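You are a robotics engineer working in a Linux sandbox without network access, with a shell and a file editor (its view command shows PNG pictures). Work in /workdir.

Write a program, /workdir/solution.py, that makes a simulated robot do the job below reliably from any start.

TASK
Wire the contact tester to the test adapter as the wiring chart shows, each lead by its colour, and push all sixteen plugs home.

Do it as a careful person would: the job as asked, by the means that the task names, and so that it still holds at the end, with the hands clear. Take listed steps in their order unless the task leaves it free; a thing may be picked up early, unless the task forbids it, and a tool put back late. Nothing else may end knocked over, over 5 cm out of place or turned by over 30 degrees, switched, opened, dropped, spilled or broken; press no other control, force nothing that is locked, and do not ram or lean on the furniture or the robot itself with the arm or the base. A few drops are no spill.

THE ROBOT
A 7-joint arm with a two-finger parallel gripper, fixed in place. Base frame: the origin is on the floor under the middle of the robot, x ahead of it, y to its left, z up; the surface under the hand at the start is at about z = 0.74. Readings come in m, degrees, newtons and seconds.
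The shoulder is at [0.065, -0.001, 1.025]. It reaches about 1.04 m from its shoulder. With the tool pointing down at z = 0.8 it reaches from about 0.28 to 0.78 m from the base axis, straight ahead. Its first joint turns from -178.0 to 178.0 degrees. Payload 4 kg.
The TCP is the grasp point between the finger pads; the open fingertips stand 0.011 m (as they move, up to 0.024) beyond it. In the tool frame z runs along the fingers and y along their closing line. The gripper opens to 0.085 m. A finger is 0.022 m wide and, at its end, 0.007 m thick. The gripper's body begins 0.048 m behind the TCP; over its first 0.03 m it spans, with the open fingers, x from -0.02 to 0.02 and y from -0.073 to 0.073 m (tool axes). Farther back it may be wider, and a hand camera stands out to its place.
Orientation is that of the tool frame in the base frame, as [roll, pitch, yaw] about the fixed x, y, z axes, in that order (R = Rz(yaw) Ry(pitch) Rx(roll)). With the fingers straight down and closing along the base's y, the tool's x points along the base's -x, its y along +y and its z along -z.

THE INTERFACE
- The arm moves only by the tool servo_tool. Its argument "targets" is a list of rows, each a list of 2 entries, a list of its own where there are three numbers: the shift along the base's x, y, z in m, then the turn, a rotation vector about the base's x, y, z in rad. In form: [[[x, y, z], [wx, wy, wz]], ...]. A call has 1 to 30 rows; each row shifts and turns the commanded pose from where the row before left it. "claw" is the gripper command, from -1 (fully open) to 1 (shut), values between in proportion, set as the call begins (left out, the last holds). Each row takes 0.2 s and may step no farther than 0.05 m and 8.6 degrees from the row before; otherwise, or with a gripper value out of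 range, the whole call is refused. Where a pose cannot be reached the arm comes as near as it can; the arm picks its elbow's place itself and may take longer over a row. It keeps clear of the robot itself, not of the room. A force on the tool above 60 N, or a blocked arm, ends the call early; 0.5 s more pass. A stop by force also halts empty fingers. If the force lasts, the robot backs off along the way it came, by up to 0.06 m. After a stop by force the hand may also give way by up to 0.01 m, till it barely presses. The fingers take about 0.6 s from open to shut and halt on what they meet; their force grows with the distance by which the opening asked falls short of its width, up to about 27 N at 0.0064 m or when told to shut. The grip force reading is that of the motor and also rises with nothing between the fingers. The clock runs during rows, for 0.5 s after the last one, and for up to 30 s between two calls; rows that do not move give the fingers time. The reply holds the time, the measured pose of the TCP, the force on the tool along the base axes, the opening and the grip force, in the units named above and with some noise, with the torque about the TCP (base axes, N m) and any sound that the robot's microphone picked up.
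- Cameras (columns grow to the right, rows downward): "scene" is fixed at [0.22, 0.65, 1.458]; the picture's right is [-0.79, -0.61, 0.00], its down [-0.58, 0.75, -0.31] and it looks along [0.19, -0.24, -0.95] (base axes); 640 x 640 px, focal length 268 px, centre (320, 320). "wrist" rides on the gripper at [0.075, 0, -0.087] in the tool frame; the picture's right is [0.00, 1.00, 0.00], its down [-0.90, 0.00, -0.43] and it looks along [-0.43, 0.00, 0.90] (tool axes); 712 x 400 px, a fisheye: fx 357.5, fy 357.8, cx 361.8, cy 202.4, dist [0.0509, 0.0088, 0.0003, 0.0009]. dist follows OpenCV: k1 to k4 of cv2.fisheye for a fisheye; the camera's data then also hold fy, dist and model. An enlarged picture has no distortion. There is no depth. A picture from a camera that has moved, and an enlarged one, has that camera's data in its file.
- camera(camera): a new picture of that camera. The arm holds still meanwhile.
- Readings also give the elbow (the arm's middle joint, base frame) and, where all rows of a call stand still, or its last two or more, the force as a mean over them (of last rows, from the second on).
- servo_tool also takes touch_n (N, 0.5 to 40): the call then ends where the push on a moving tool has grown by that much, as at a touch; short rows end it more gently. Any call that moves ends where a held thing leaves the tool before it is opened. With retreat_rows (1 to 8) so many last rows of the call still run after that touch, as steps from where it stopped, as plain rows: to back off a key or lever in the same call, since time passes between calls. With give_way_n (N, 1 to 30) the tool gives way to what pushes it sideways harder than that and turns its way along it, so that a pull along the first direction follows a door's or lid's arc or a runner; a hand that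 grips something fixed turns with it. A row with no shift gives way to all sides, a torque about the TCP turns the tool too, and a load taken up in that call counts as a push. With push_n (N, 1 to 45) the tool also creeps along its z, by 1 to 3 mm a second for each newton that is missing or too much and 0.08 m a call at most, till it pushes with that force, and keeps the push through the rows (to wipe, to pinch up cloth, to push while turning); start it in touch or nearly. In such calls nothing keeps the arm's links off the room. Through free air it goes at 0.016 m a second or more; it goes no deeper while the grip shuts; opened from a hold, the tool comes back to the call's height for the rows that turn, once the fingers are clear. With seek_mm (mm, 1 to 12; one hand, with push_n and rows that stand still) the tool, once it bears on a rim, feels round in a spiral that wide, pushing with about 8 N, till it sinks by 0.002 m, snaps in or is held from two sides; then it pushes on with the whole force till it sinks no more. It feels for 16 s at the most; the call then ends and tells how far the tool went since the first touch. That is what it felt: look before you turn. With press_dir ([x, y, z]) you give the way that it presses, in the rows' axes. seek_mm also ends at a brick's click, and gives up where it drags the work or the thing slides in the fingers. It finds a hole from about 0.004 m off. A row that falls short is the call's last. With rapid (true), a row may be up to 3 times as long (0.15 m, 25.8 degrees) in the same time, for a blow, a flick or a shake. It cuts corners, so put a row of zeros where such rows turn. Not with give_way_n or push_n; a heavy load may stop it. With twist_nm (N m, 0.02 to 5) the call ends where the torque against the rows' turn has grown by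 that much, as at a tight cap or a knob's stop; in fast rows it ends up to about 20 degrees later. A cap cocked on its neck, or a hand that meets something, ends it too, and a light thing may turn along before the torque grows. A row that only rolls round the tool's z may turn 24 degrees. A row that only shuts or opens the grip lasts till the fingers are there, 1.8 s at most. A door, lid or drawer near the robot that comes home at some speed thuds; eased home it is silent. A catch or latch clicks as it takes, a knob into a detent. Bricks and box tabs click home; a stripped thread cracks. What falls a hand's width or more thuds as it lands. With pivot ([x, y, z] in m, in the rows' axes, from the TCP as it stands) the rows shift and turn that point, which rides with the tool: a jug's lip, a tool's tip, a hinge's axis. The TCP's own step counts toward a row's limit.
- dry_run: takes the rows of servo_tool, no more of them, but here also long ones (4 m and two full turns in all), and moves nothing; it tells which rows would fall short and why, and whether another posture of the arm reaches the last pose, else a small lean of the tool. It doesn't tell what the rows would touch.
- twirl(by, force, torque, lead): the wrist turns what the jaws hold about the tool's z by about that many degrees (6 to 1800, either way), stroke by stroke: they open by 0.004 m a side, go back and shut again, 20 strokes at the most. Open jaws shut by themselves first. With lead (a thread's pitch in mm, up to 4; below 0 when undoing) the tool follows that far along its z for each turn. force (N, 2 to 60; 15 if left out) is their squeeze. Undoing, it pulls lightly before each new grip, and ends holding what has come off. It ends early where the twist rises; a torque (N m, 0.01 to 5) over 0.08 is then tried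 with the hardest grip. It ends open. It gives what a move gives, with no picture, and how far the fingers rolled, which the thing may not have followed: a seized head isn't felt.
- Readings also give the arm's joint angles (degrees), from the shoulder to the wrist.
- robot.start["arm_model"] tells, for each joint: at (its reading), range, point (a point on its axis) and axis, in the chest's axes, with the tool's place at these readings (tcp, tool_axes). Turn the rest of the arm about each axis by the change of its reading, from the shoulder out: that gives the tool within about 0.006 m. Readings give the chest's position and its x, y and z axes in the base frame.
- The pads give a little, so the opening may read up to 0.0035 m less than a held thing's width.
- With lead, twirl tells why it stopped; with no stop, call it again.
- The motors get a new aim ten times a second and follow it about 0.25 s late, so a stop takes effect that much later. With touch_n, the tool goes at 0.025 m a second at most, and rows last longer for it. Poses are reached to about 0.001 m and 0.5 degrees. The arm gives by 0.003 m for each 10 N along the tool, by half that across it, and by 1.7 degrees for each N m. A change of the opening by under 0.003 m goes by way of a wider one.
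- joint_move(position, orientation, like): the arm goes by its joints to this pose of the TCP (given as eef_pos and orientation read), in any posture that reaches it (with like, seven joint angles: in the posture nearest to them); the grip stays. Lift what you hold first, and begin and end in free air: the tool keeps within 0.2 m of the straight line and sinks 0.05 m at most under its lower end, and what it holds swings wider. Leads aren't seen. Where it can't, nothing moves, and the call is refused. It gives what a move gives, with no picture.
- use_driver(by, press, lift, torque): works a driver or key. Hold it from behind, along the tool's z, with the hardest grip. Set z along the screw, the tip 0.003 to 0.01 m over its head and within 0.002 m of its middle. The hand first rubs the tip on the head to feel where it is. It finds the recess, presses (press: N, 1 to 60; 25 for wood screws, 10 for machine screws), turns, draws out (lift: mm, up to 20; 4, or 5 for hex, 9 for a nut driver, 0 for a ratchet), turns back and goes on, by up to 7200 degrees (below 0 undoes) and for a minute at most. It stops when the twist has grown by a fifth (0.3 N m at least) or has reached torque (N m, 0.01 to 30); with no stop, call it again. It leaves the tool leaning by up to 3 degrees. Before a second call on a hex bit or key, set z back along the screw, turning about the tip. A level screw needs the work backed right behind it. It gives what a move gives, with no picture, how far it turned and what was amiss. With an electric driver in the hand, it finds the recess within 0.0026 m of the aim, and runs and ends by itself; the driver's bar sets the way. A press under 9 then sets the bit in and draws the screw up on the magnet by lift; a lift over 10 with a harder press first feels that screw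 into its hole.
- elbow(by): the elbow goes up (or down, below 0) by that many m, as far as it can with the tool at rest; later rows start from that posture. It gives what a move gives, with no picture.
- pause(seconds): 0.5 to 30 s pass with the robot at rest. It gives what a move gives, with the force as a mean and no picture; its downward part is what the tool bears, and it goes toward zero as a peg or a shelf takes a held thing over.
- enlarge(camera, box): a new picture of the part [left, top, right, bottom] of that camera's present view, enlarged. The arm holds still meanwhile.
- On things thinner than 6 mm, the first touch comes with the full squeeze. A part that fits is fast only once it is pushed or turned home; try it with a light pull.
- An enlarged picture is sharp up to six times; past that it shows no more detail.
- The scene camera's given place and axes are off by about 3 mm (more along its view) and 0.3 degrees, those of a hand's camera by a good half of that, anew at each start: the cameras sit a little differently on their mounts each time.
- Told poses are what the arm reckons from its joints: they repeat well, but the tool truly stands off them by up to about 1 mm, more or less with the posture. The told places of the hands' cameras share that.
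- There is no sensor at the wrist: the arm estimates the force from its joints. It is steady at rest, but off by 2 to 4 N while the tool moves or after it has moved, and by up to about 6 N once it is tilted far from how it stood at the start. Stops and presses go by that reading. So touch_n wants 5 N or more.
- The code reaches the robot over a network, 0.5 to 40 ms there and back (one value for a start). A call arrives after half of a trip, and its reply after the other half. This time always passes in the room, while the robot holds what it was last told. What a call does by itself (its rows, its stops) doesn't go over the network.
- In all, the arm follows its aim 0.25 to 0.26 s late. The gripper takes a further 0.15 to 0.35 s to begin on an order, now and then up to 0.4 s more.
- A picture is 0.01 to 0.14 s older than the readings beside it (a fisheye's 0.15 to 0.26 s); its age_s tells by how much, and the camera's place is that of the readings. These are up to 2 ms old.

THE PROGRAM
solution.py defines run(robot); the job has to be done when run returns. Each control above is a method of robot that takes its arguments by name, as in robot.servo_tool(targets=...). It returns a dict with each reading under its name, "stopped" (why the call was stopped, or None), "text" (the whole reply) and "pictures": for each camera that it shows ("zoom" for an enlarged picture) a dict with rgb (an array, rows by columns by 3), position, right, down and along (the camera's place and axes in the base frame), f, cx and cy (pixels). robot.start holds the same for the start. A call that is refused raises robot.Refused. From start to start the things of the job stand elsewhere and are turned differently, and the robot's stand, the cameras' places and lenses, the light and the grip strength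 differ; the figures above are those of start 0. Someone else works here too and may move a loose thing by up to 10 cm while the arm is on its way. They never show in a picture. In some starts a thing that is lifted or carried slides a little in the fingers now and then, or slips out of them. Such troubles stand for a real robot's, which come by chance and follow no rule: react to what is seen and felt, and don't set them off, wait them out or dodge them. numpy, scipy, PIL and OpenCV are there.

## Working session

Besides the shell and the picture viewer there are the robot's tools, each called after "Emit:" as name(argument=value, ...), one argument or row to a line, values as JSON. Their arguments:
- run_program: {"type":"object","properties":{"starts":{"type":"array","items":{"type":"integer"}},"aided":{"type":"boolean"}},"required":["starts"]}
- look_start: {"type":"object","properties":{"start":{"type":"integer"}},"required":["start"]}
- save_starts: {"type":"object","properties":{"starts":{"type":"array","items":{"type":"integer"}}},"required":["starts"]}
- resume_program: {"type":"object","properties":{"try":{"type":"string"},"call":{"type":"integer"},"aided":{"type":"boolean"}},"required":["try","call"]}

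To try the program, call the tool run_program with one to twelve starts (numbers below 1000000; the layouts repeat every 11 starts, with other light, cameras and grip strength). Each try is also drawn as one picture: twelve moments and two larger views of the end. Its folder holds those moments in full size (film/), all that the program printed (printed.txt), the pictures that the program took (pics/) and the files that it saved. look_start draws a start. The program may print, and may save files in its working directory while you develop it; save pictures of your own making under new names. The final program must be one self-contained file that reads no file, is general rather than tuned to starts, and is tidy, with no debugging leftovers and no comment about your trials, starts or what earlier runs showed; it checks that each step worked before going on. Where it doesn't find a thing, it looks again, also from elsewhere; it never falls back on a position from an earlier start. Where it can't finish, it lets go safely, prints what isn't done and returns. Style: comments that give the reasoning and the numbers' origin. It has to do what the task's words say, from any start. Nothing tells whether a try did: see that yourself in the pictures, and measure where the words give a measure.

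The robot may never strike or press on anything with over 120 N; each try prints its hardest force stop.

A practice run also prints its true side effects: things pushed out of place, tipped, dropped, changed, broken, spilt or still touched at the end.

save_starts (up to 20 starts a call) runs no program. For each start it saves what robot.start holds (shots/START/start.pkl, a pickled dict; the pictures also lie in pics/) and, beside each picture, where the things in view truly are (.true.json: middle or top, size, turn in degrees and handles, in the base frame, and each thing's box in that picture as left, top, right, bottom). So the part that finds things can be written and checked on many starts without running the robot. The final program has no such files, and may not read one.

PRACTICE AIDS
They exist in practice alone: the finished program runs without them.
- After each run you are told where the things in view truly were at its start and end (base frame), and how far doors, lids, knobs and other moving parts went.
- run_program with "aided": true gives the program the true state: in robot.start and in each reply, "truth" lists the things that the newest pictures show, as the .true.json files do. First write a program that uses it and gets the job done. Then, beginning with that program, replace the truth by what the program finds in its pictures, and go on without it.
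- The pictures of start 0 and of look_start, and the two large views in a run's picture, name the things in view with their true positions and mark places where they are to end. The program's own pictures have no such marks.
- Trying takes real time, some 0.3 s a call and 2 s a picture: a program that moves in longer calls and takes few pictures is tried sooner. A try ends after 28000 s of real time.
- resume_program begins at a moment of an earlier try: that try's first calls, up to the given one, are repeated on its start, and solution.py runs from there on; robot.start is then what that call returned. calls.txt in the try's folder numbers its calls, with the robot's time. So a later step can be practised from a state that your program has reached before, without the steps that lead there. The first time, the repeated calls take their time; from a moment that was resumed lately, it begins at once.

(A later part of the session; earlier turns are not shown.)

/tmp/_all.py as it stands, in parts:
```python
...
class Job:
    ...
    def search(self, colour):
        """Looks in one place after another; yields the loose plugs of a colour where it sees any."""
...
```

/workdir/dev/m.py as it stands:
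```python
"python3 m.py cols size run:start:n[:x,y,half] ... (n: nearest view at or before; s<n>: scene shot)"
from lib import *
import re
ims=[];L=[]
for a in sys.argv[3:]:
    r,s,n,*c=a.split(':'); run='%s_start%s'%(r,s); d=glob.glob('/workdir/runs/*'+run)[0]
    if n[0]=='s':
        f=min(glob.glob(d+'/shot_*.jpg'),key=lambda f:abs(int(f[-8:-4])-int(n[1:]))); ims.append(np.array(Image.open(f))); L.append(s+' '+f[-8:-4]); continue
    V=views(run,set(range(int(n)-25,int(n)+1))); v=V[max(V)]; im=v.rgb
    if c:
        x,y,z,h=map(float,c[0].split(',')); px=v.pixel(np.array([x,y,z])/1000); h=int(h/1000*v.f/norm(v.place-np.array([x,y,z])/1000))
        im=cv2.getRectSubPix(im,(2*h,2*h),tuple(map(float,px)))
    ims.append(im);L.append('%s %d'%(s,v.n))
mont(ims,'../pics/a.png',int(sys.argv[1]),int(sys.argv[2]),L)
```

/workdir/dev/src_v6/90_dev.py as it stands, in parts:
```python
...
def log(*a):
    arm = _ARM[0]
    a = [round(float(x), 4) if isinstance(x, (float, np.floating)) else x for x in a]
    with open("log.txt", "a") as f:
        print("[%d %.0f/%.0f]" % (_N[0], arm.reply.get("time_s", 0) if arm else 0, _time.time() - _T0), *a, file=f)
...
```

View /workdir/pics/a.png

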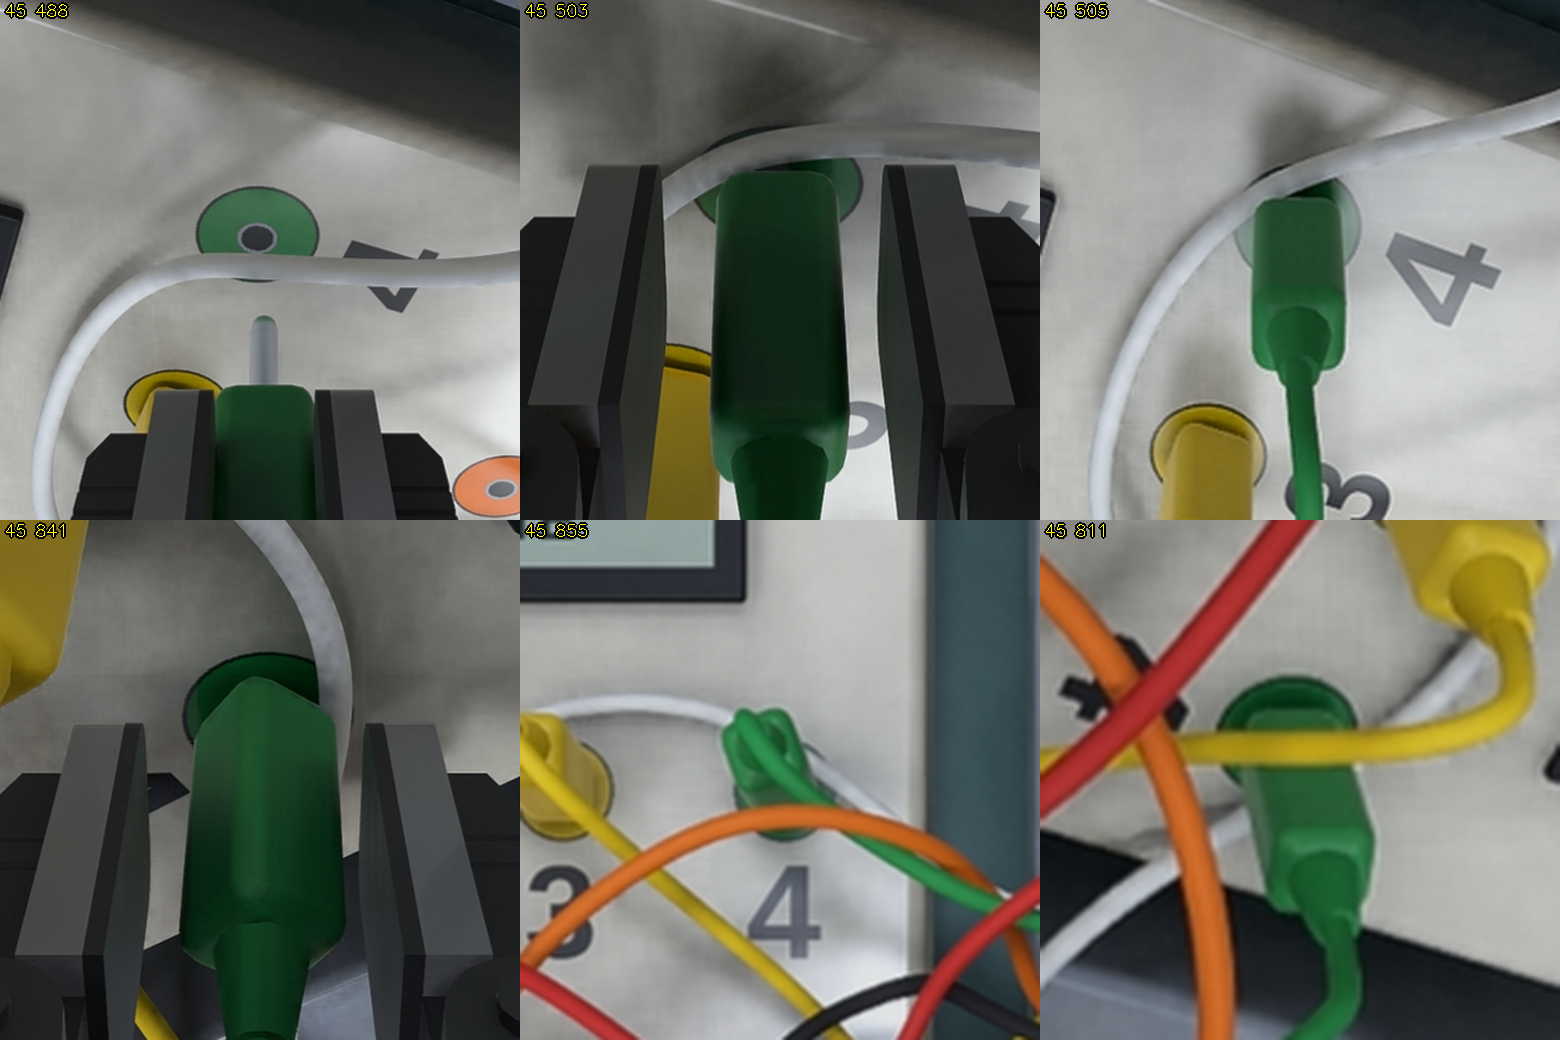

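```bash
cd /workdir; grep -n "seat\|RESULT\|inspect\|INSPECT\|press\|push\|unplug\|TUG" runs/025_start53/log.txt | cut -c1-200 | sed -n '13,22p;48,80p'; cd dev; python3 m.py 3 520 025:53:749:42,0,60,50 025:53:705:42,0,60,35 025:53:710:42,0,60,35 025:53:714:42,0,60,35 025:53:712:42,0,60,35 025:53:708:42,0,60,35
```

```text
116:[221 503/592]   push -18.1 [-1.  -2.5  1.8] snap True 0.0127 21.4
117:[224 505/597]   seat 0.5 0.7732 0.7732 0.5249 [0.2 0.5]
118:[226 512/601] RESULT blue 2 home
135:[263 618/706]   push -18.3 [-1.1  0.1  1. ] snap True 0.0127 21.6
136:[266 620/709]   seat 0.25 0.7884 0.7884 0.7532 [-0.3  0.1]
137:[268 627/713] RESULT blue F home
156:[305 718/808]   push -18.6 [-0.2 -2.8  0.4] snap True 0.0127 21.1
157:[308 720/814]   seat -0.25 0.7448 0.7448 0.8064 [-0. -0.]
158:[310 727/818] RESULT green 4 home
175:[348 828/920]   push -18.4 [-4.2 -4.3 22.4] snap False 0.0127 21.8
324:[661 1580/1816]   seat 0.0 0.8065 0.8065 0.735 [0.1 0.4]
325:[663 1587/1821] RESULT red C home
342:[700 1697/1962]   push -18.5 [-1.1 -1.6  1.5] snap True 0.0127 21.7
343:[703 1698/1965]   seat -0.25 0.8125 0.8125 0.8357 [-0.3 -0.2]
344:[705 1705/1971] RESULT red 1 home
346:[709 1710/1978] inspect {'1': inf, '2': inf, '3': inf, '4': 1.0, '5': inf, '6': inf, '7': inf, '8': 0.25}
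348:[715 1716/1985] inspect {'1': inf, '2': 0.25, '3': -1.0, '4': 1.0, '5': inf, '6': inf, '7': -0.25}
350:[719 1722/1992] inspect {'1': 0.25, '4': 1.0, '5': inf, '6': -0.25}
352:[723 1727/1999] inspect {'A': 0.0, 'B': 0.5, 'C': -0.5, 'D': 0.25, 'E': 0.0, 'F': -0.25, 'G': -0.5, 'H': inf}
354:[727 1733/2005] inspect {'H': 0.0}
355:[727 1733/2005] INSPECT 4
357:[731 1742/2022]   press [-2.7  5.3  4.5] [-2.3 -2.7  3.4]  True 0.0127
358:[735 1746/2036]   seat 0.5 0.6846 0.6846 0.7404 [0.8 0.3]
359:[736 1753/2051] INSPECT 5
361:[740 1760/2060]   press [-0.9  0.9  0.4] [-0.4  0.1  4.4]  True 0.0091
362:[744 1764/2068]   seat 0.0 0.6251 0.6251 0.7182 [-0.3 -0.7]
```

```bash
cd /workdir; cat > dev/t12.py <<'E'
import glob,re,collections,numpy as np
rows=[];insp=[]
for d in sorted(glob.glob('/workdir/runs/02[1-9]*')):
    try: L=open(d+'/log.txt').read().splitlines()
    except: continue
    last=None; gaps={}
    for i,l in enumerate(L):
        m=re.search(r'push (-?[\d.]+) \[.*\] (\w*) ?(True|False)',l)
        if m: last=(float(m[1]),m[2],m[3])
        m=re.search(r'^\[(\d+).*seat (\S+) (\S+) (\S+) (\S+)',l)
        if m and last:
            rows.append((d[-11:],int(m[1]),last,*map(float,m.groups()[1:]))); last=None
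        m=re.search(r'inspect (\{.*\})',l)
        if m: 
            for k,v in eval(m[1],{'inf':np.inf}).items(): gaps.setdefault(k,[]).append(v)
        m=re.search(r'^\[(\d+).*INSPECT (\w)',l)
        if m:
            s=next((x for x in L[i:i+8] if ' seat ' in x),'')
            insp.append((d[-11:],m[1],m[2],gaps.get(m[2]),s.split('seat')[-1][:30]))
print(len(rows))
for r in rows:
    if r[2][0]>-17.9 or r[3]>0.6: print(r)
print(np.histogram([r[2][0] for r in rows],np.arange(-20,-16,0.25)))
for r in insp:
    if r[3] and r[3][-1]!=np.inf: print(r)
print(collections.Counter(r[2] for r in insp if r[3] and r[3][-1]==np.inf))
E
python3 dev/t12.py
```

```text
582
('023_start23', 586, (-18.5, 'snap', 'True'), 1.25, 0.3215, 0.3072, 0.3065)
('023_start26', 427, (-19.5, 'snap', 'False'), 2.5, 0.4445, 0.3118, 0.3393)
('023_start26', 542, (-18.7, 'snap', 'True'), 0.75, 0.3245, 0.3245, 0.4237)
('023_start30', 497, (-18.4, 'snap', 'False'), 0.75, 0.4182, 0.4182, 0.4767)
('023_start32', 232, (-18.3, 'snap', 'False'), 13.25, 0.374, 0.362, 0.4042)
('024_start37', 571, (-18.5, 'snap', 'False'), 6.5, 0.4126, 0.3623, 0.1532)
('024_start39', 430, (-17.3, '', 'False'), 0.25, 0.7165, 0.7165, 0.4612)
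('024_start40', 560, (-16.7, 'snap', 'True'), 2.0, 0.7551, 0.6055, 0.1012)
('024_start40', 588, (-15.8, 'snap', 'True'), -1.0, 0.4417, 0.4417, 0.2801)
('024_start42', 505, (-18.3, 'snap', 'True'), 11.25, 0.4196, 0.3505, 0.0651)
('024_start42', 600, (-18.4, 'snap', 'True'), 2.75, 0.5477, 0.5016, 0.4032)
('025_start39', 662, (-18.4, 'snap', 'False'), 2.75, 0.5566, 0.3385, 0.5583)
('025_start39', 869, (-18.1, 'snap', 'False'), 5.75, 0.3641, 0.2628, 0.1922)
('025_start44', 440, (-17.8, 'snap', 'True'), 0.25, 0.8307, 0.8307, 0.8566)
('025_start45', 503, (-17.0, 'snap', 'False'), 1.5, 0.7057, 0.6995, 0.4579)
('025_start48', 607, (-13.2, '', 'True'), -0.25, 0.4618, 0.4618, 0.264)
('025_start49', 693, (-18.5, 'snap', 'False'), 3.25, 0.5381, 0.4768, 0.5425)
('025_start49', 788, (-18.5, 'snap', 'False'), 8.75, 0.4032, 0.3598, 0.284)
('025_start52', 677, (-18.2, 'snap', 'False'), 7.5, 0.3424, 0.2906, 0.2749)
('025_start53', 481, (-18.4, 'snap', 'True'), 10.0, 0.4537, 0.3239, 0.0692)
('025_start53', 572, (-18.7, 'snap', 'True'), 1.5, 0.4551, 0.4317, 0.3838)
('025_start54', 267, (-16.5, '', 'True'), -0.5, 0.4697, 0.4697, 0.6059)
('025_start54', 557, (-17.2, 'snap', 'True'), 12.75, 0.3374, 0.3312, 0.3807)
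(array([  0,   0,   1,   0,  15, 111, 360,  78,  10,   0,   1,   1,   1,
         1,   1]), array([-20.  , -19.75, -19.5 , -19.25, -19.  , -18.75, -18.5 , -18.25,
       -18.  , -17.75, -17.5 , -17.25, -17.  , -16.75, -16.5 , -16.25]))
('023_start22', '822', '5', [None, None, 1.5], ' 0.0 0.7315 0.7315 0.7446 [ 0.')
('023_start23', '734', '2', [None, 10.0, 10.75, None, 0.75], ' 5.25 0.6928 0.2544 0.5932 [-0')
('023_start23', '805', 'E', [None, 0.0, None, None, None], ' 0.0 0.4677 0.4677 0.7294 [-0.')
('023_start24', '733', '2', [None, 2.75, 3.0], ' 0.25 0.7233 0.7233 0.7729 [-0')
('023_start25', '755', '3', [None, 1.25, 1.25], ' 0.0 0.6369 0.6369 0.6628 [-0.')
('023_start25', '764', '8', [None, None, None], ' -0.25 0.5848 0.5848 0.5084 [-')
('023_start25', '773', 'G', [1.75, 1.5, 1.5], ' 0.25 0.6156 0.6156 0.6947 [-0')
('023_start26', '802', '5', [None, None, None], ' 0.5 0.672 0.672 0.6632 [0.7 1')
('023_start27', '1348', '5', [None, None, None], ' 0.5 0.6002 0.6002 0.6666 [-0.')
('023_start28', '867', '5', [None, None, None], ' -0.5 0.6668 0.6668 0.6996 [ 0')
('023_start29', '817', '5', [None, None, None], ' -0.75 0.5935 0.5935 0.6311 [-')
('023_start29', '826', '8', [1.25, 1.25, 1.25], ' 0.25 0.6548 0.6548 0.6978 [-0')
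('023_start30', '819', '5', [None, None, None], ' 0.0 0.6743 0.6743 0.7308 [-0.')
('023_start31', '713', '2', [None, 2.5, 2.5], ' -0.75 0.5999 0.5999 0.7853 [-')
('023_start31', '722', '5', [None, None, None], ' 0.25 0.7065 0.7065 0.7521 [ 0')
('023_start32', '751', '5', [None, None, None], ' 1.0 0.7106 0.7106 0.714 [0.7 ')
('023_start38', '1207', '5', [None, None, None], ' 0.75 0.6231 0.6231 0.7503 [-0')
('024_start33', '731', 'C', [1.25, 1.25, 1.25], ' 0.0 0.5991 0.5991 0.6332 [-0.')
('024_start35', '730', '2', [inf, inf, 1.0], ' 0.25 0.7696 0.7696 0.774 [-0.')
('024_start35', '739', '4', [inf, inf, 1.25], ' 0.25 0.6688 0.6688 0.6981 [1.')
('024_start37', '816', '6', [inf, inf, 1.0], ' -0.25 0.7119 0.7119 0.8289 [-')
('024_start40', '740', '1', [inf, inf, 1.0, 0.0], ' 0.25 0.7618 0.7618 0.8191 [0.')
('024_start40', '758', '7', [inf, inf, 2.25, inf, 0.5], ' 2.0 0.6691 0.4174 0.6962 [-0.')
('024_start41', '740', '1', [inf, 1.0, 1.0], ' 0.25 0.7342 0.7342 0.8145 [-0')
('025_start45', '833', '4', [2.0, 2.0, 2.0], ' 0.25 0.6431 0.6431 0.6678 [0.')
('025_start47', '736', 'A', [1.0, 1.0, 1.0], ' 0.25 0.6409 0.6409 0.3996 [-1')
('025_start47', '747', 'F', [1.25, 1.25, 1.25], ' 0.25 0.5472 0.5472 0.6368 [-0')
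('025_start53', '727', '4', [1.0, 1.0, 1.0], ' 0.5 0.6846 0.6846 0.7404 [0.8')
('025_start54', '1079', '2', [1.0, 1.25, 1.25, inf, -1.0], ' 4.0 0.2736 0.2733 0.6044 [0.2')
('025_start54', '1093', '4', [1.5, 1.5, 1.5, -0.5], ' 0.25 0.5977 0.5977 0.3978 [-0')
Counter({'5': 24, 'G': 2, '7': 2, '8': 1})
```

View /workdir/pics/a.png

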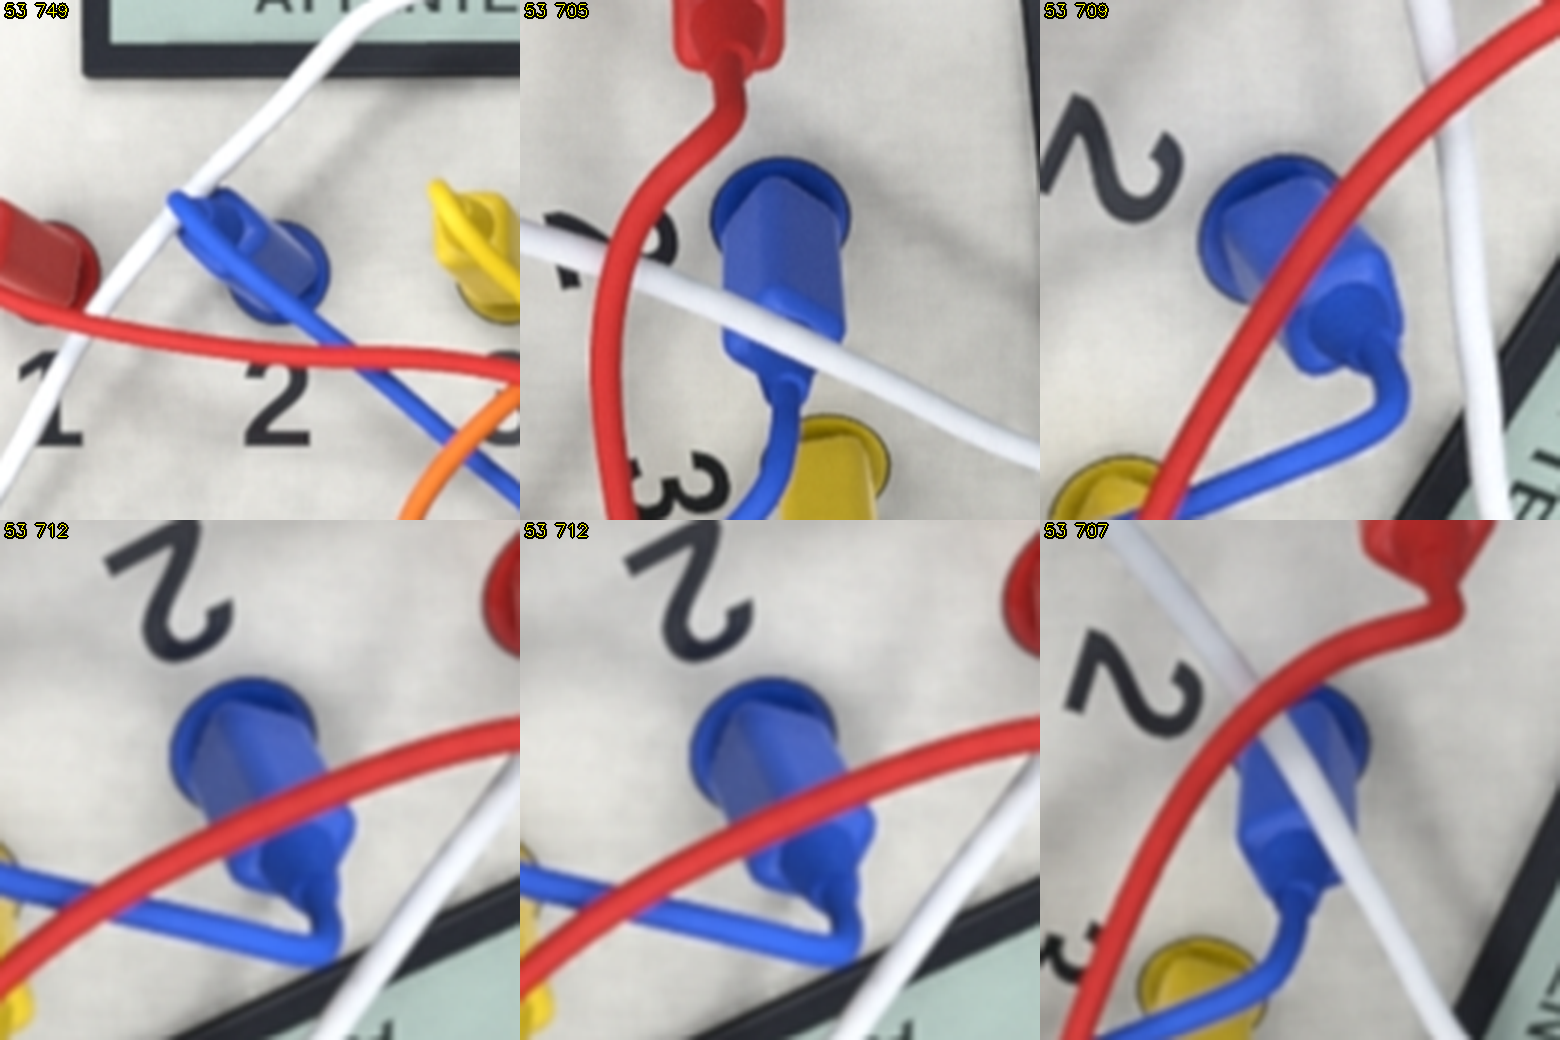

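```bash
cd /workdir; cat dev/lg.sh; W=230 dev/lg.sh 025_start39 20 135 "survey\|peck\|ring\|held\|HEARD"
```

```text
#!/bin/bash
# lg.sh run from to [exclude]
awk -v a=$2 -v b=$3 '/^\[/{n=substr($1,2)+0; if(n>=a&&n<=b) print}' /workdir/runs/*$1/log.txt | grep -v "${4:-zzzz}" | cut -c1-${W:-170}
[25 43/76] purple x [Plug([445.7  60.6   6.5] h-177 up0 s0.93), Plug([440.4  30.7   6.5] h-172 up0 s0.92)]
[25 43/90]   grasp Plug([445.7  60.6   6.5] h-177 up0 s0.93) pitch 112 skew -28 lean 0 lift 0.002 ease 0.781 cost 15.3861
[25 43/90]   grasp Plug([440.4  30.7   6.5] h-172 up0 s0.92) pitch 100 skew -15 lean 0 lift 0.0 ease 0.3332 cost 6.8795
[28 55/97]   sharp Plug([440.2  30.7   6.5] h-172 up0 s0.88) Plug([439.6  30.6   4.9] h-172 up0 s0.60)
[28 55/97]   close Plug([439.6  30.6   6.5] h-172 up0 s0.88) 0.8668
[28 55/97]   grasp Plug([439.6  30.6   6.5] h-172 up0 s0.88) pitch 100 skew -15 lean 0 lift 0.0 ease 0.3444 cost 6.8456
[33 61/101]   gripped 0.0128 [-0.0011  0.0004  0.0016] [-1.0111 -0.4457  5.84  ] [ 10.9  72.2 -10.6  33.4  17.3  66.9 138.3] 38.5
[33 61/101]   swivel -0.044 1.2418 100.2216
[36 74/123]   swivelled [ 1.2372 -0.58   -0.1523] [ 2.4749 -0.2115  2.1   ] 10.3387 0.0128
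[39 77/131]   haul [0.4457 0.0606 0.    ] [0.47 0.04 0.  ] 0.46 0.3698 [ 0.75   0.433 -0.5  ]
[47 109/184]   stance E -170.0 1.0 0.0019
[52 123/203]   body 0.4309 0.7375
[52 123/203]   swivel -0.066 0.0668 28.375
[56 144/229]   swivelled [ 0.1789 -0.4955 -0.0351] [2.4748 0.2128 1.2   ] 8.5153 0.0128
[59 147/235]   stance E -165.0 1.0 0.0016
[73 174/281]   push -18.8 [ 0.1 -6.7 20.9] snap False 0.0128 39.2
[76 176/285]   seat 0.25 0.7516 0.7516 0.8093 [ 0.3 -0. ]
[78 183/289] RESULT purple E home
[83 191/295] purple x [Plug([490.4   4.1  11.5] h27 up-3 s0.80)]
[83 191/300]   sharp Plug([490.4   4.1  11.5] h27 up-3 s0.80) Plug([488.6   3.5   9.7] h26 up0 s0.61)
[83 191/300]   grasp Plug([488.6   3.5   9.7] h26 up0 s0.80) pitch 75 skew -15 lean 0 lift 0.0 ease 0.9304 cost 3.0376
[83 191/300] UNDER yellow
[87 200/308] yellow x [Plug([447.4 147.    6.5] h115 up0 s0.95), Plug([423.8 145.    6.5] h107 up0 s0.94)]
[87 200/314]   grasp Plug([447.4 147.    6.5] h115 up0 s0.95) pitch 30 skew 15 lean 10 lift 0.004 ease 0.4722 cost 15.2622
[87 200/314]   grasp Plug([423.8 145.    6.5] h107 up0 s0.94) pitch 55 skew 0 lean -10 lift 0.004 ease 0.8037 cost 10.7389
[87 200/314] SWEEP [-0.9038 -0.4279  0.    ] 15.0 30 10 -0.008 0.022 4.4333 453
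[96 226/334] purple x [Plug([484.1  10.5   6.5] h39 up0 s0.90)]
[96 226/340]   grasp Plug([484.1  10.5   6.5] h39 up0 s0.90) pitch 75 skew 0 lean 0 lift 0.0 ease 0.8597 cost 0.9708
[96 226/340] UNDER yellow
[100 234/346] yellow x [Plug([393.7 144.8   6.5] h124 up0 s0.82)]
[104 243/361] yellow x [Plug([394.7 144.1   6.5] h121 up0 s0.64)]
[108 253/377] yellow x []
[112 258/382] yellow x []
[116 262/387] yellow x []
[121 269/393] yellow x []
[121 269/394] ROLL 0.0107 skew 0 tilt -16 lean 40 lead -0.002 105.1801
[121 269/394] TROUBLE no yellow plug can be taken
[129 281/401] purple x [Plug([483.9  10.7   6.5] h39 up0 s0.91)]
[129 281/406]   grasp Plug([483.9  10.7   6.5] h39 up0 s0.91) pitch 75 skew 0 lean 0 lift 0.0 ease 0.8571 cost 0.9787
[129 281/406] UNDER yellow
[133 289/412] yellow x []
```

```bash
cd /workdir/dev; python3 m.py 3 560 025:39:24 025:39:83 025:39:96 025:39:100 025:39:133 025:39:196
```

```text
(no output)
```

View /workdir/pics/a.png

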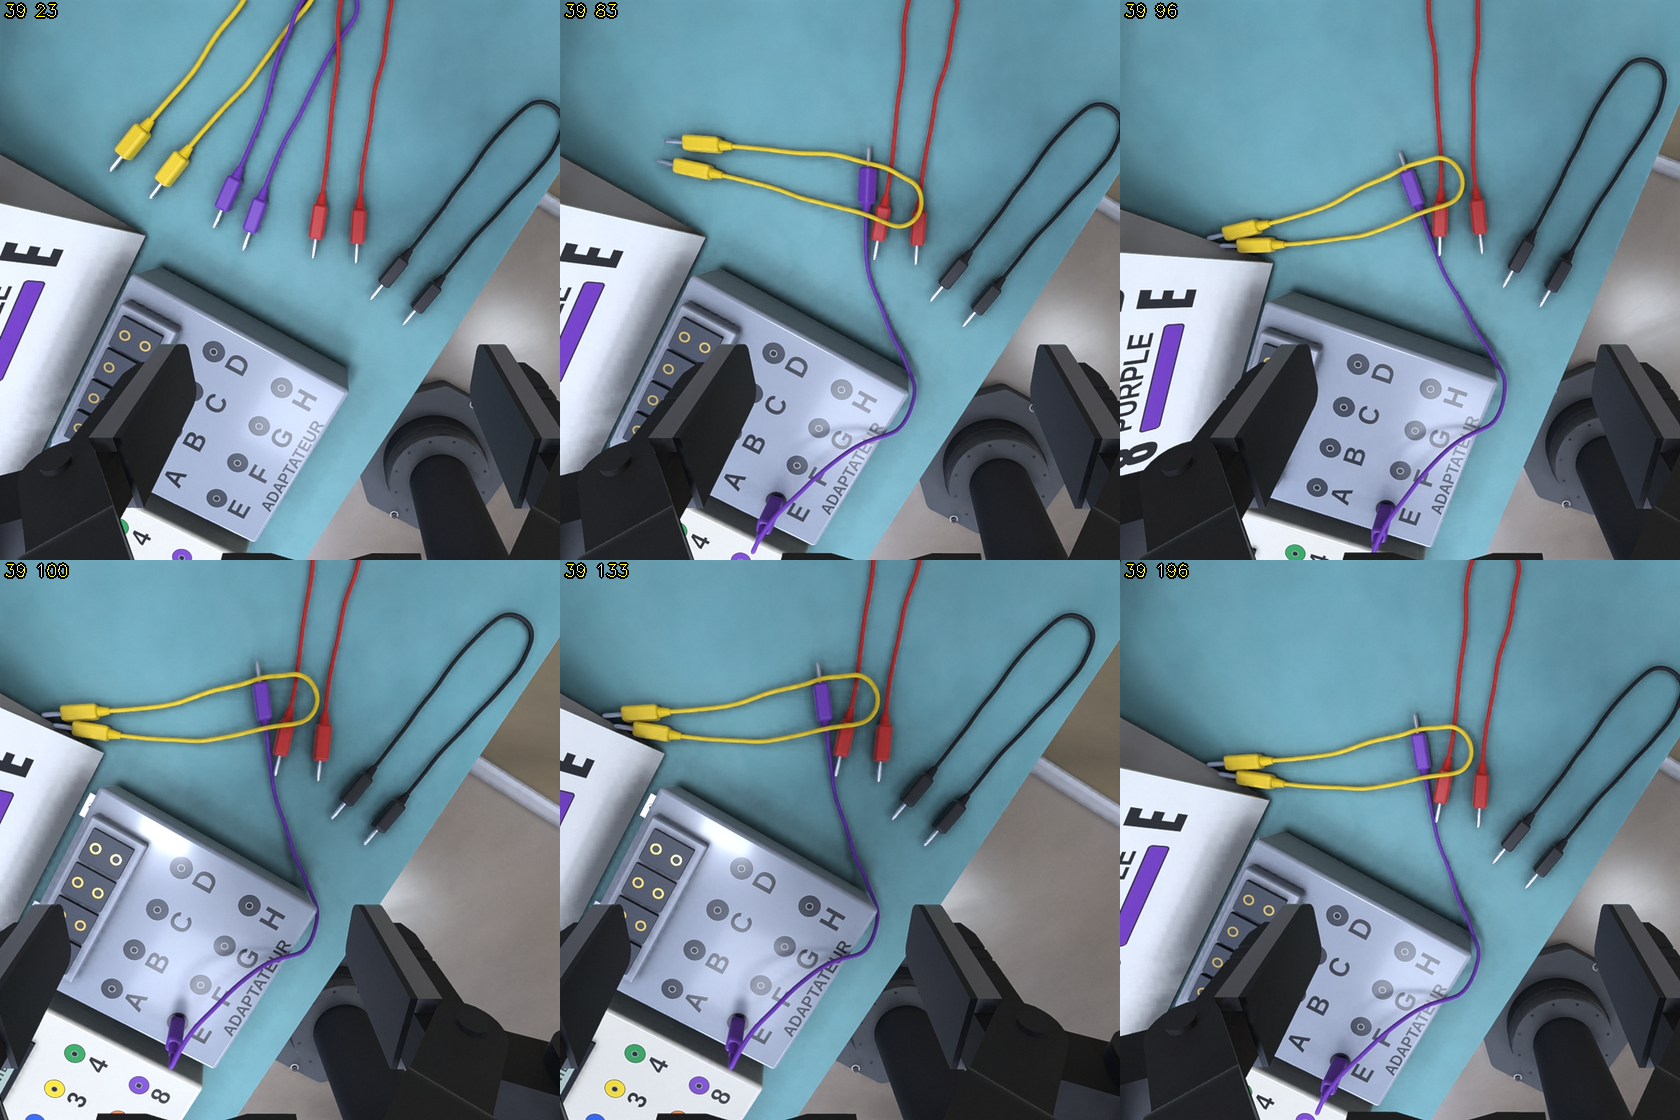

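```bash
cd /workdir; W=200 dev/lg.sh 025_start50 20 245 "survey\|peck\|ring\|held\|HEARD\|sharp\|x \[\]"; cd dev;  python3 m.py 4 440 025:50:27 025:50:40 025:50:49 025:50:75 025:50:85 025:50:172 025:50:226 025:50:231
```

```text
[24 39/68] purple x [Plug([445.7  60.8   6.5] h-178 up0 s0.92), Plug([440.4  30.9   6.5] h-172 up0 s0.91)]
[24 39/83]   grasp Plug([445.7  60.8   6.5] h-178 up0 s0.92) pitch 112 skew -28 lean 0 lift 0.002 ease 0.7833 cost 15.3793
[24 39/84]   grasp Plug([440.4  30.9   6.5] h-172 up0 s0.91) pitch 100 skew -15 lean 0 lift 0.0 ease 0.3045 cost 6.9653
[27 50/91]   close Plug([440.8  30.3   6.5] h-172 up0 s0.89) 0.9165
[27 50/91]   grasp Plug([440.8  30.3   6.5] h-172 up0 s0.89) pitch 100 skew -15 lean 0 lift 0.0 ease 0.312 cost 6.9429
[30 55/93]   touched 0.0055
[30 55/93] TROUBLE something lies under the fingers
[40 74/107] purple x [Plug([445.9  60.7   6.5] h-177 up0 s0.92), Plug([440.7  30.8   6.5] h-172 up0 s0.90)]
[40 74/112]   grasp Plug([445.9  60.7   6.5] h-177 up0 s0.92) pitch 112 skew -28 lean 0 lift 0.002 ease 0.7292 cost 14.8417
[40 74/112]   grasp Plug([440.7  30.8   6.5] h-172 up0 s0.90) pitch 90 skew 0 lean -10 lift 0.002 ease 0.217 cost 10.1824
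[40 74/113] SWEEP [ 0.0606 -0.9982  0.    ] 75.0 15 0 0.0 0.022 3.35 4701
[66 120/156] purple x [Plug([461.2   5.8   6.5] h-151 up0 s0.72)]
[66 120/158]   grasp Plug([461.2   5.8   6.5] h-151 up0 s0.72) pitch 100 skew 0 lean 0 lift 0.002 ease 0.3338 cost 21.6653
[74 138/170]   close Plug([462.    5.3   6.5] h-151 up0 s0.69) 0.7715
[74 138/170]   grasp Plug([462.    5.3   6.5] h-151 up0 s0.69) pitch -100 skew -28 lean 0 lift 0.002 ease 0.6665 cost 20.7298
[78 147/175]   touched 0.0075
[78 147/175] TROUBLE something lies under the fingers
[106 185/215] TROUBLE no purple plug can be taken
[135 220/254] TROUBLE no purple plug can be taken
[164 254/298] TROUBLE no purple plug can be taken
[172 264/307] yellow x [Plug([442.8 154.3   6.5] h166 up0 s0.94), Plug([439.2 114.4   6.5] h167 up0 s0.94)]
[172 264/313]   grasp Plug([439.2 114.4   6.5] h167 up0 s0.94) pitch 100 skew 15 lean -20 lift 0.004 ease 0.208 cost 13.9216
[172 264/314] SWEEP [-0.2201 -0.9755  0.    ] 60.0 25 0 -0.016 0.022 4.65 2146
[181 292/333] yellow x [Plug([443.4 153.7   6.5] h166 up0 s0.94), Plug([435.7  49.7   6.5] h-165 up0 s0.93)]
[181 292/337]   grasp Plug([435.7  49.7   6.5] h-165 up0 s0.93) pitch 100 skew -15 lean 0 lift 0.004 ease 0.1019 cost 10.9066
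[181 292/338] SWEEP [ 0.2539 -0.9672  0.    ] 75.0 15 0 -0.008 0.022 3.35 5211
[190 321/356] yellow x [Plug([443.6 153.5   6.5] h166 up0 s0.94), Plug([450.  -10.1   6.5] h-147 up0 s0.90)]
[190 321/367]   grasp Plug([450.  -10.1   6.5] h-147 up0 s0.90) pitch 112 skew 28 lean 10 lift 0.004 ease 0.9018 cost 19.0572
[193 331/372]   close Plug([449.3 -10.6   6.5] h-147 up0 s0.85) 0.7566
[193 331/372]   grasp Plug([449.3 -10.6   6.5] h-147 up0 s0.85) pitch 112 skew 28 lean 10 lift 0.004 ease 0.911 cost 19.0294
[197 337/375]   gripped 0.0132 [0.0022 0.0012 0.0036] [-1.4858 -0.3929  2.41  ] [ 16.5  69.6 -12.7  45.   43.9  66.2 102.9] 40.0
[197 337/375] TROUBLE the plug has to be put down and taken anew
[208 370/408] yellow x [Plug([444.3 152.9   6.5] h159 up0 s0.95), Plug([447.7  41.8   6.5] h-167 up0 s0.92)]
[208 370/414]   grasp Plug([447.7  41.8   6.5] h-167 up0 s0.92) pitch 100 skew 15 lean -10 lift 0.002 ease 0.494 cost 12.7303
[208 370/414] SWEEP [-0.3575 -0.9339  0.    ] 60.0 35 20 -0.008 0.026 5.4167 778
[217 398/430] yellow x [Plug([441.7  93.7   6.5] h-174 up0 s0.93), Plug([447.6  42.    6.5] h-167 up0 s0.93)]
[217 398/435]   grasp Plug([441.7  93.7   6.5] h-174 up0 s0.93) pitch 100 skew -15 lean -10 lift 0.002 ease 0.1074 cost 10.8901
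[217 398/435]   grasp Plug([447.6  42.    6.5] h-167 up0 s0.93) pitch 100 skew 15 lean -10 lift 0.002 ease 0.4913 cost 12.7385
[217 398/436] SWEEP [ 0.1132 -0.9936  0.    ] 75.0 20 0 0.0 0.022 3.6 3207
[226 428/456] yellow x [Plug([452.5  21.7   6.5] h-157 up0 s0.74), Plug([456.8  39.8   6.5] h-150 up0 s0.71)]
[226 428/460]   grasp Plug([452.5  21.7   6.5] h-157 up0 s0.74) pitch 100 skew 28 lean -20 lift 0.004 ease 1.0 cost 16.7292
[226 428/460]   grasp Plug([456.8  39.8   6.5] h-150 up0 s0.71) pitch 100 skew -40 lean -10 lift 0.004 ease 0.2321 cost 20.3536
[230 440/466]   close Plug([452.3  20.7   6.5] h-157 up0 s0.72) 0.7684
[230 440/466]   grasp Plug([452.3  20.7   6.5] h-157 up0 s0.72) pitch 100 skew 28 lean -20 lift 0.004 ease 1.0 cost 17.4292
[234 446/469]   gripped 0.0 [0.0016 0.001  0.0047] [-0.517  -0.3737  2.95  ] [ -0.5  65.9 -16.7  50.5   7.3  49.3 120.4] 29.1
[234 446/469] TROUBLE the fingers don't hold the plug's body
[242 463/481] blue x [Plug([-82.7  15.3   6.5] h-4 up0 s0.83), Plug([-79.7  55.3   6.5] h-4 up0 s0.82)]
[242 463/484]   grasp Plug([-82.7  15.3   6.5] h-4 up0 s0.83) pitch 65 skew 0 lean 0 lift 0.0 ease 1.0 cost 0.25
[242 463/484]   grasp Plug([-79.7  55.3   6.5] h-4 up0 s0.82) pitch 55 skew -15 lean 0 lift 0.0 ease 1.0 cost 1.1289
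[245 473/491]   close Plug([-84.4  14.9   6.5] h-4 up0 s0.83) 0.9472
[245 473/491]   grasp Plug([-84.4  14.9   6.5] h-4 up0 s0.83) pitch 65 skew 0 lean 0 lift 0.0 ease 1.0 cost 0.25
```

View /workdir/pics/a.png

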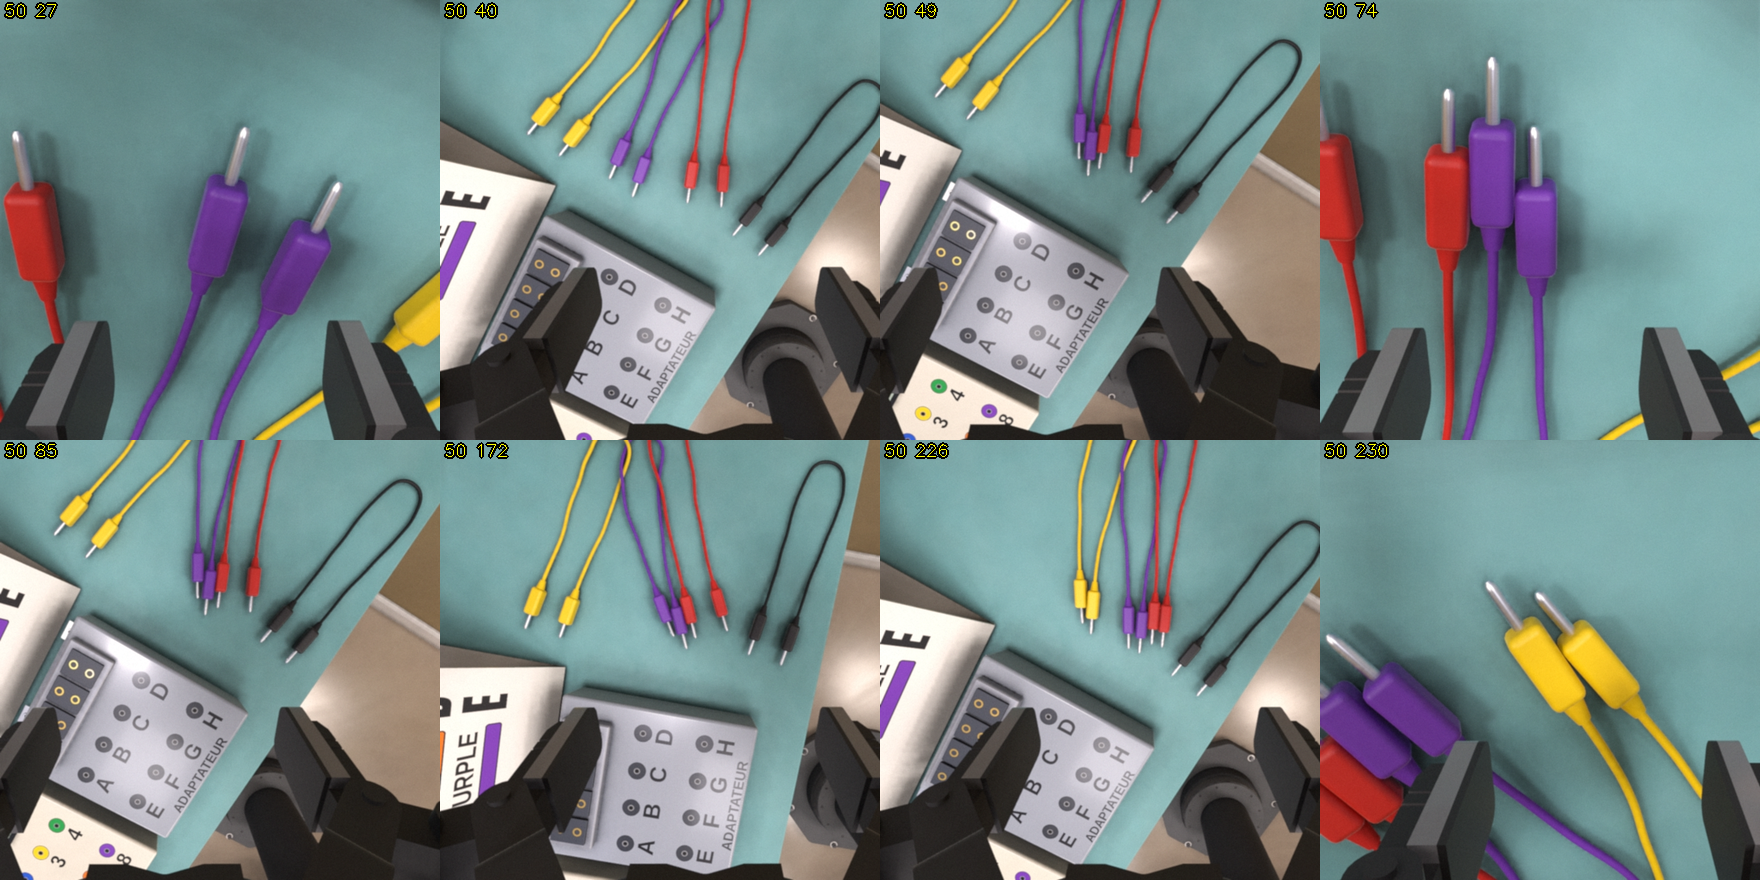

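```bash
cd /workdir; python3 dev/picks.py 025_start54 -q | cut -c1-700; cd dev;  python3 m.py 4 440 025:54:212 025:54:273 025:54:326 025:54:383 025:54:393 025:54:455 025:54:464 025:54:956
```

```text
== 025_start54 2528/3423]
114 yellow [467 103 6] h-166 .92, [457 141 6] h-167 .92 !114 SWEEP [ 0.2394 -0.9709  0.    ] 75.0 15 0 -0.008 0.022 3.35 
212 blue [-92 63 6] h-11 .88, [-103 23 6] h-4 .85 | y23 p90 22/.65 19/.62* !242 rake*** !263 press [-0 0 -1 ] !g-0.5(0.47) 2
273 blue [-149 34 6] h109 .66, [23 -1 91] h151 up-82 .65 !273 UNDER
326 blue [-165 -42 14 ] h109 .76 !326 UNDER
371 blue [41 -101 64] h-174 up30 .65, [38 0 86] h5 up-40 .64
375 blue [44 -103 56] h-163 .69
379 blue 
383 blue [45 -103 56] h-163 .89 | y-104 p75 k15 !391 TUG [ 0.0473 -0.1045  0.2126] [ 1.483   1.9689 -2.63  ] !396 TUG [ 0.0466 -0.1014  0.2258] [-0.6989  3.1131  0.4   ] !400 TUG [ 0.0454 -0.1047  0.2241] [ 0.2851  0.8478 -1.1   ] !405 RESYNC !407 RESYNC 12/.58 !415 TUG [-0.0423  0.0268  0.2319] [ 1.0538 -2.6191  0.3   ] !419 TUG [-0.0425  0.0267  0.2354] [ 4.3811 -1.1429 -6.7   ] !424 TUG [ 0.1659 -0.0442  0.1936] [-0.9216 -0.9168 -0.7   ] !428 TUG [ 0.1658 -0.0411  0.193 ] [-3.2527  0.0085 -1.5   ] !431 a wire holds the hand back !434 TUG [-0.102   0.0319  0.1769] [ 1.4072 -2.6907 -2.2   ] !438 TUG [-0.1009  0.0302  0.1774] [ 3.8878 -0.5052 -0.7   ]
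447 blue 
451 blue 
455 blue [-54 -18 25] h-137 up-37 .51 !455 FISH !460 unplug !461 STOP stopped in row 4: the held thing left the tool; the com !462 TUG [0.0499 0.0013 0.0928] [ 1.6254 -0.3578 -0.8   ] !466 STOP stopped in row 2: the held thing left the tool; the com !466 pop !466 the arm didn't get there (stoppe !490 INSPECT 5 !498 press [0 2 6] !g0.25(0.47)
507 blue [-111 30 6] h79 .84 | y29 p75 !518 TUG [-0.1292  0.0526  0.4905] [-0.1403  0.4246 -1.2   ] 17/.61 12/.65* !548 rake* !g12.75(0.34) 2
563 green [-110 -106 6] h-15 .92, [-120 -145 6] h-15 .92 | y-106 p90 19/.63 16/.62**** g0.5 4
658 black [474 -145 6] h-159 .90, [461 -108 6] h-161 .86 | y-109 p65 k15 14/.68 !672 TUG [ 0.457  -0.1127  0.2783] [ 1.9736 -2.4093  6.    ] 14/.73** g-0.25 G
708 black [468 16 6] h60 .62 | y13 p75 k-15 l-20 +2 w14.4 12/.68 12/.86* !736 rake* g-0.5 6
842 red [477 -1 6] h79 .94, [447 -34 6] h119 .92 | y-34 p55 19/.72 !857 TUG [ 0.4543 -0.006   0.2731] [-0.7821 -1.6243  2.4   ] 22/.72* !876 rake* g0.0 C
893 red [446 18 6] h45 .94 | y18 p90 11/.71 7/.75* !920 rake* g0.5 1
935 blue [-37 -11 36] h-132 up-54 .69
939 blue [-38 -11 57] h-137 up-56 .67
943 blue 
947 blue [-39 -8 41] h-151 up-58 .68
951 blue 
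956 blue  !959 the plug is no longer where it w
966 blue [-38 -11 38] h-133 up-54 .69
970 blue [-38 -12 58] h-136 up-54 .67
974 blue 
978 blue [-39 -7 39] h-151 up-57 .68
982 blue 
987 blue  !990 the plug is no longer where it w
997 blue [-38 -11 39] h-132 up-55 .70
1001 blue [-39 -11 54] h-134 up-54 .65
1005 blue 
1009 blue [-39 -6 37] h-151 up-57 .67 | y-10 p90 l10 +2 w14.8 21/.65 21/.8* !1038 rake* g0.0 F !1079 INSPECT 2 !1085 press [-0 1 7 ] !g4.0(0.27) !1090 STOP stopped in row 3: the held thing left the tool; the com !1090 the arm didn't get there (stoppe !1093 INSPECT 4 !1097 press [-0 3 -0] g0.25 !1102 INSPECT 5 !1106 press [-1 4 11] !g0.25(0.47) !1133 INSPECT 5 !1137 press [-0 3 9] !g-0.25(0.48)
```

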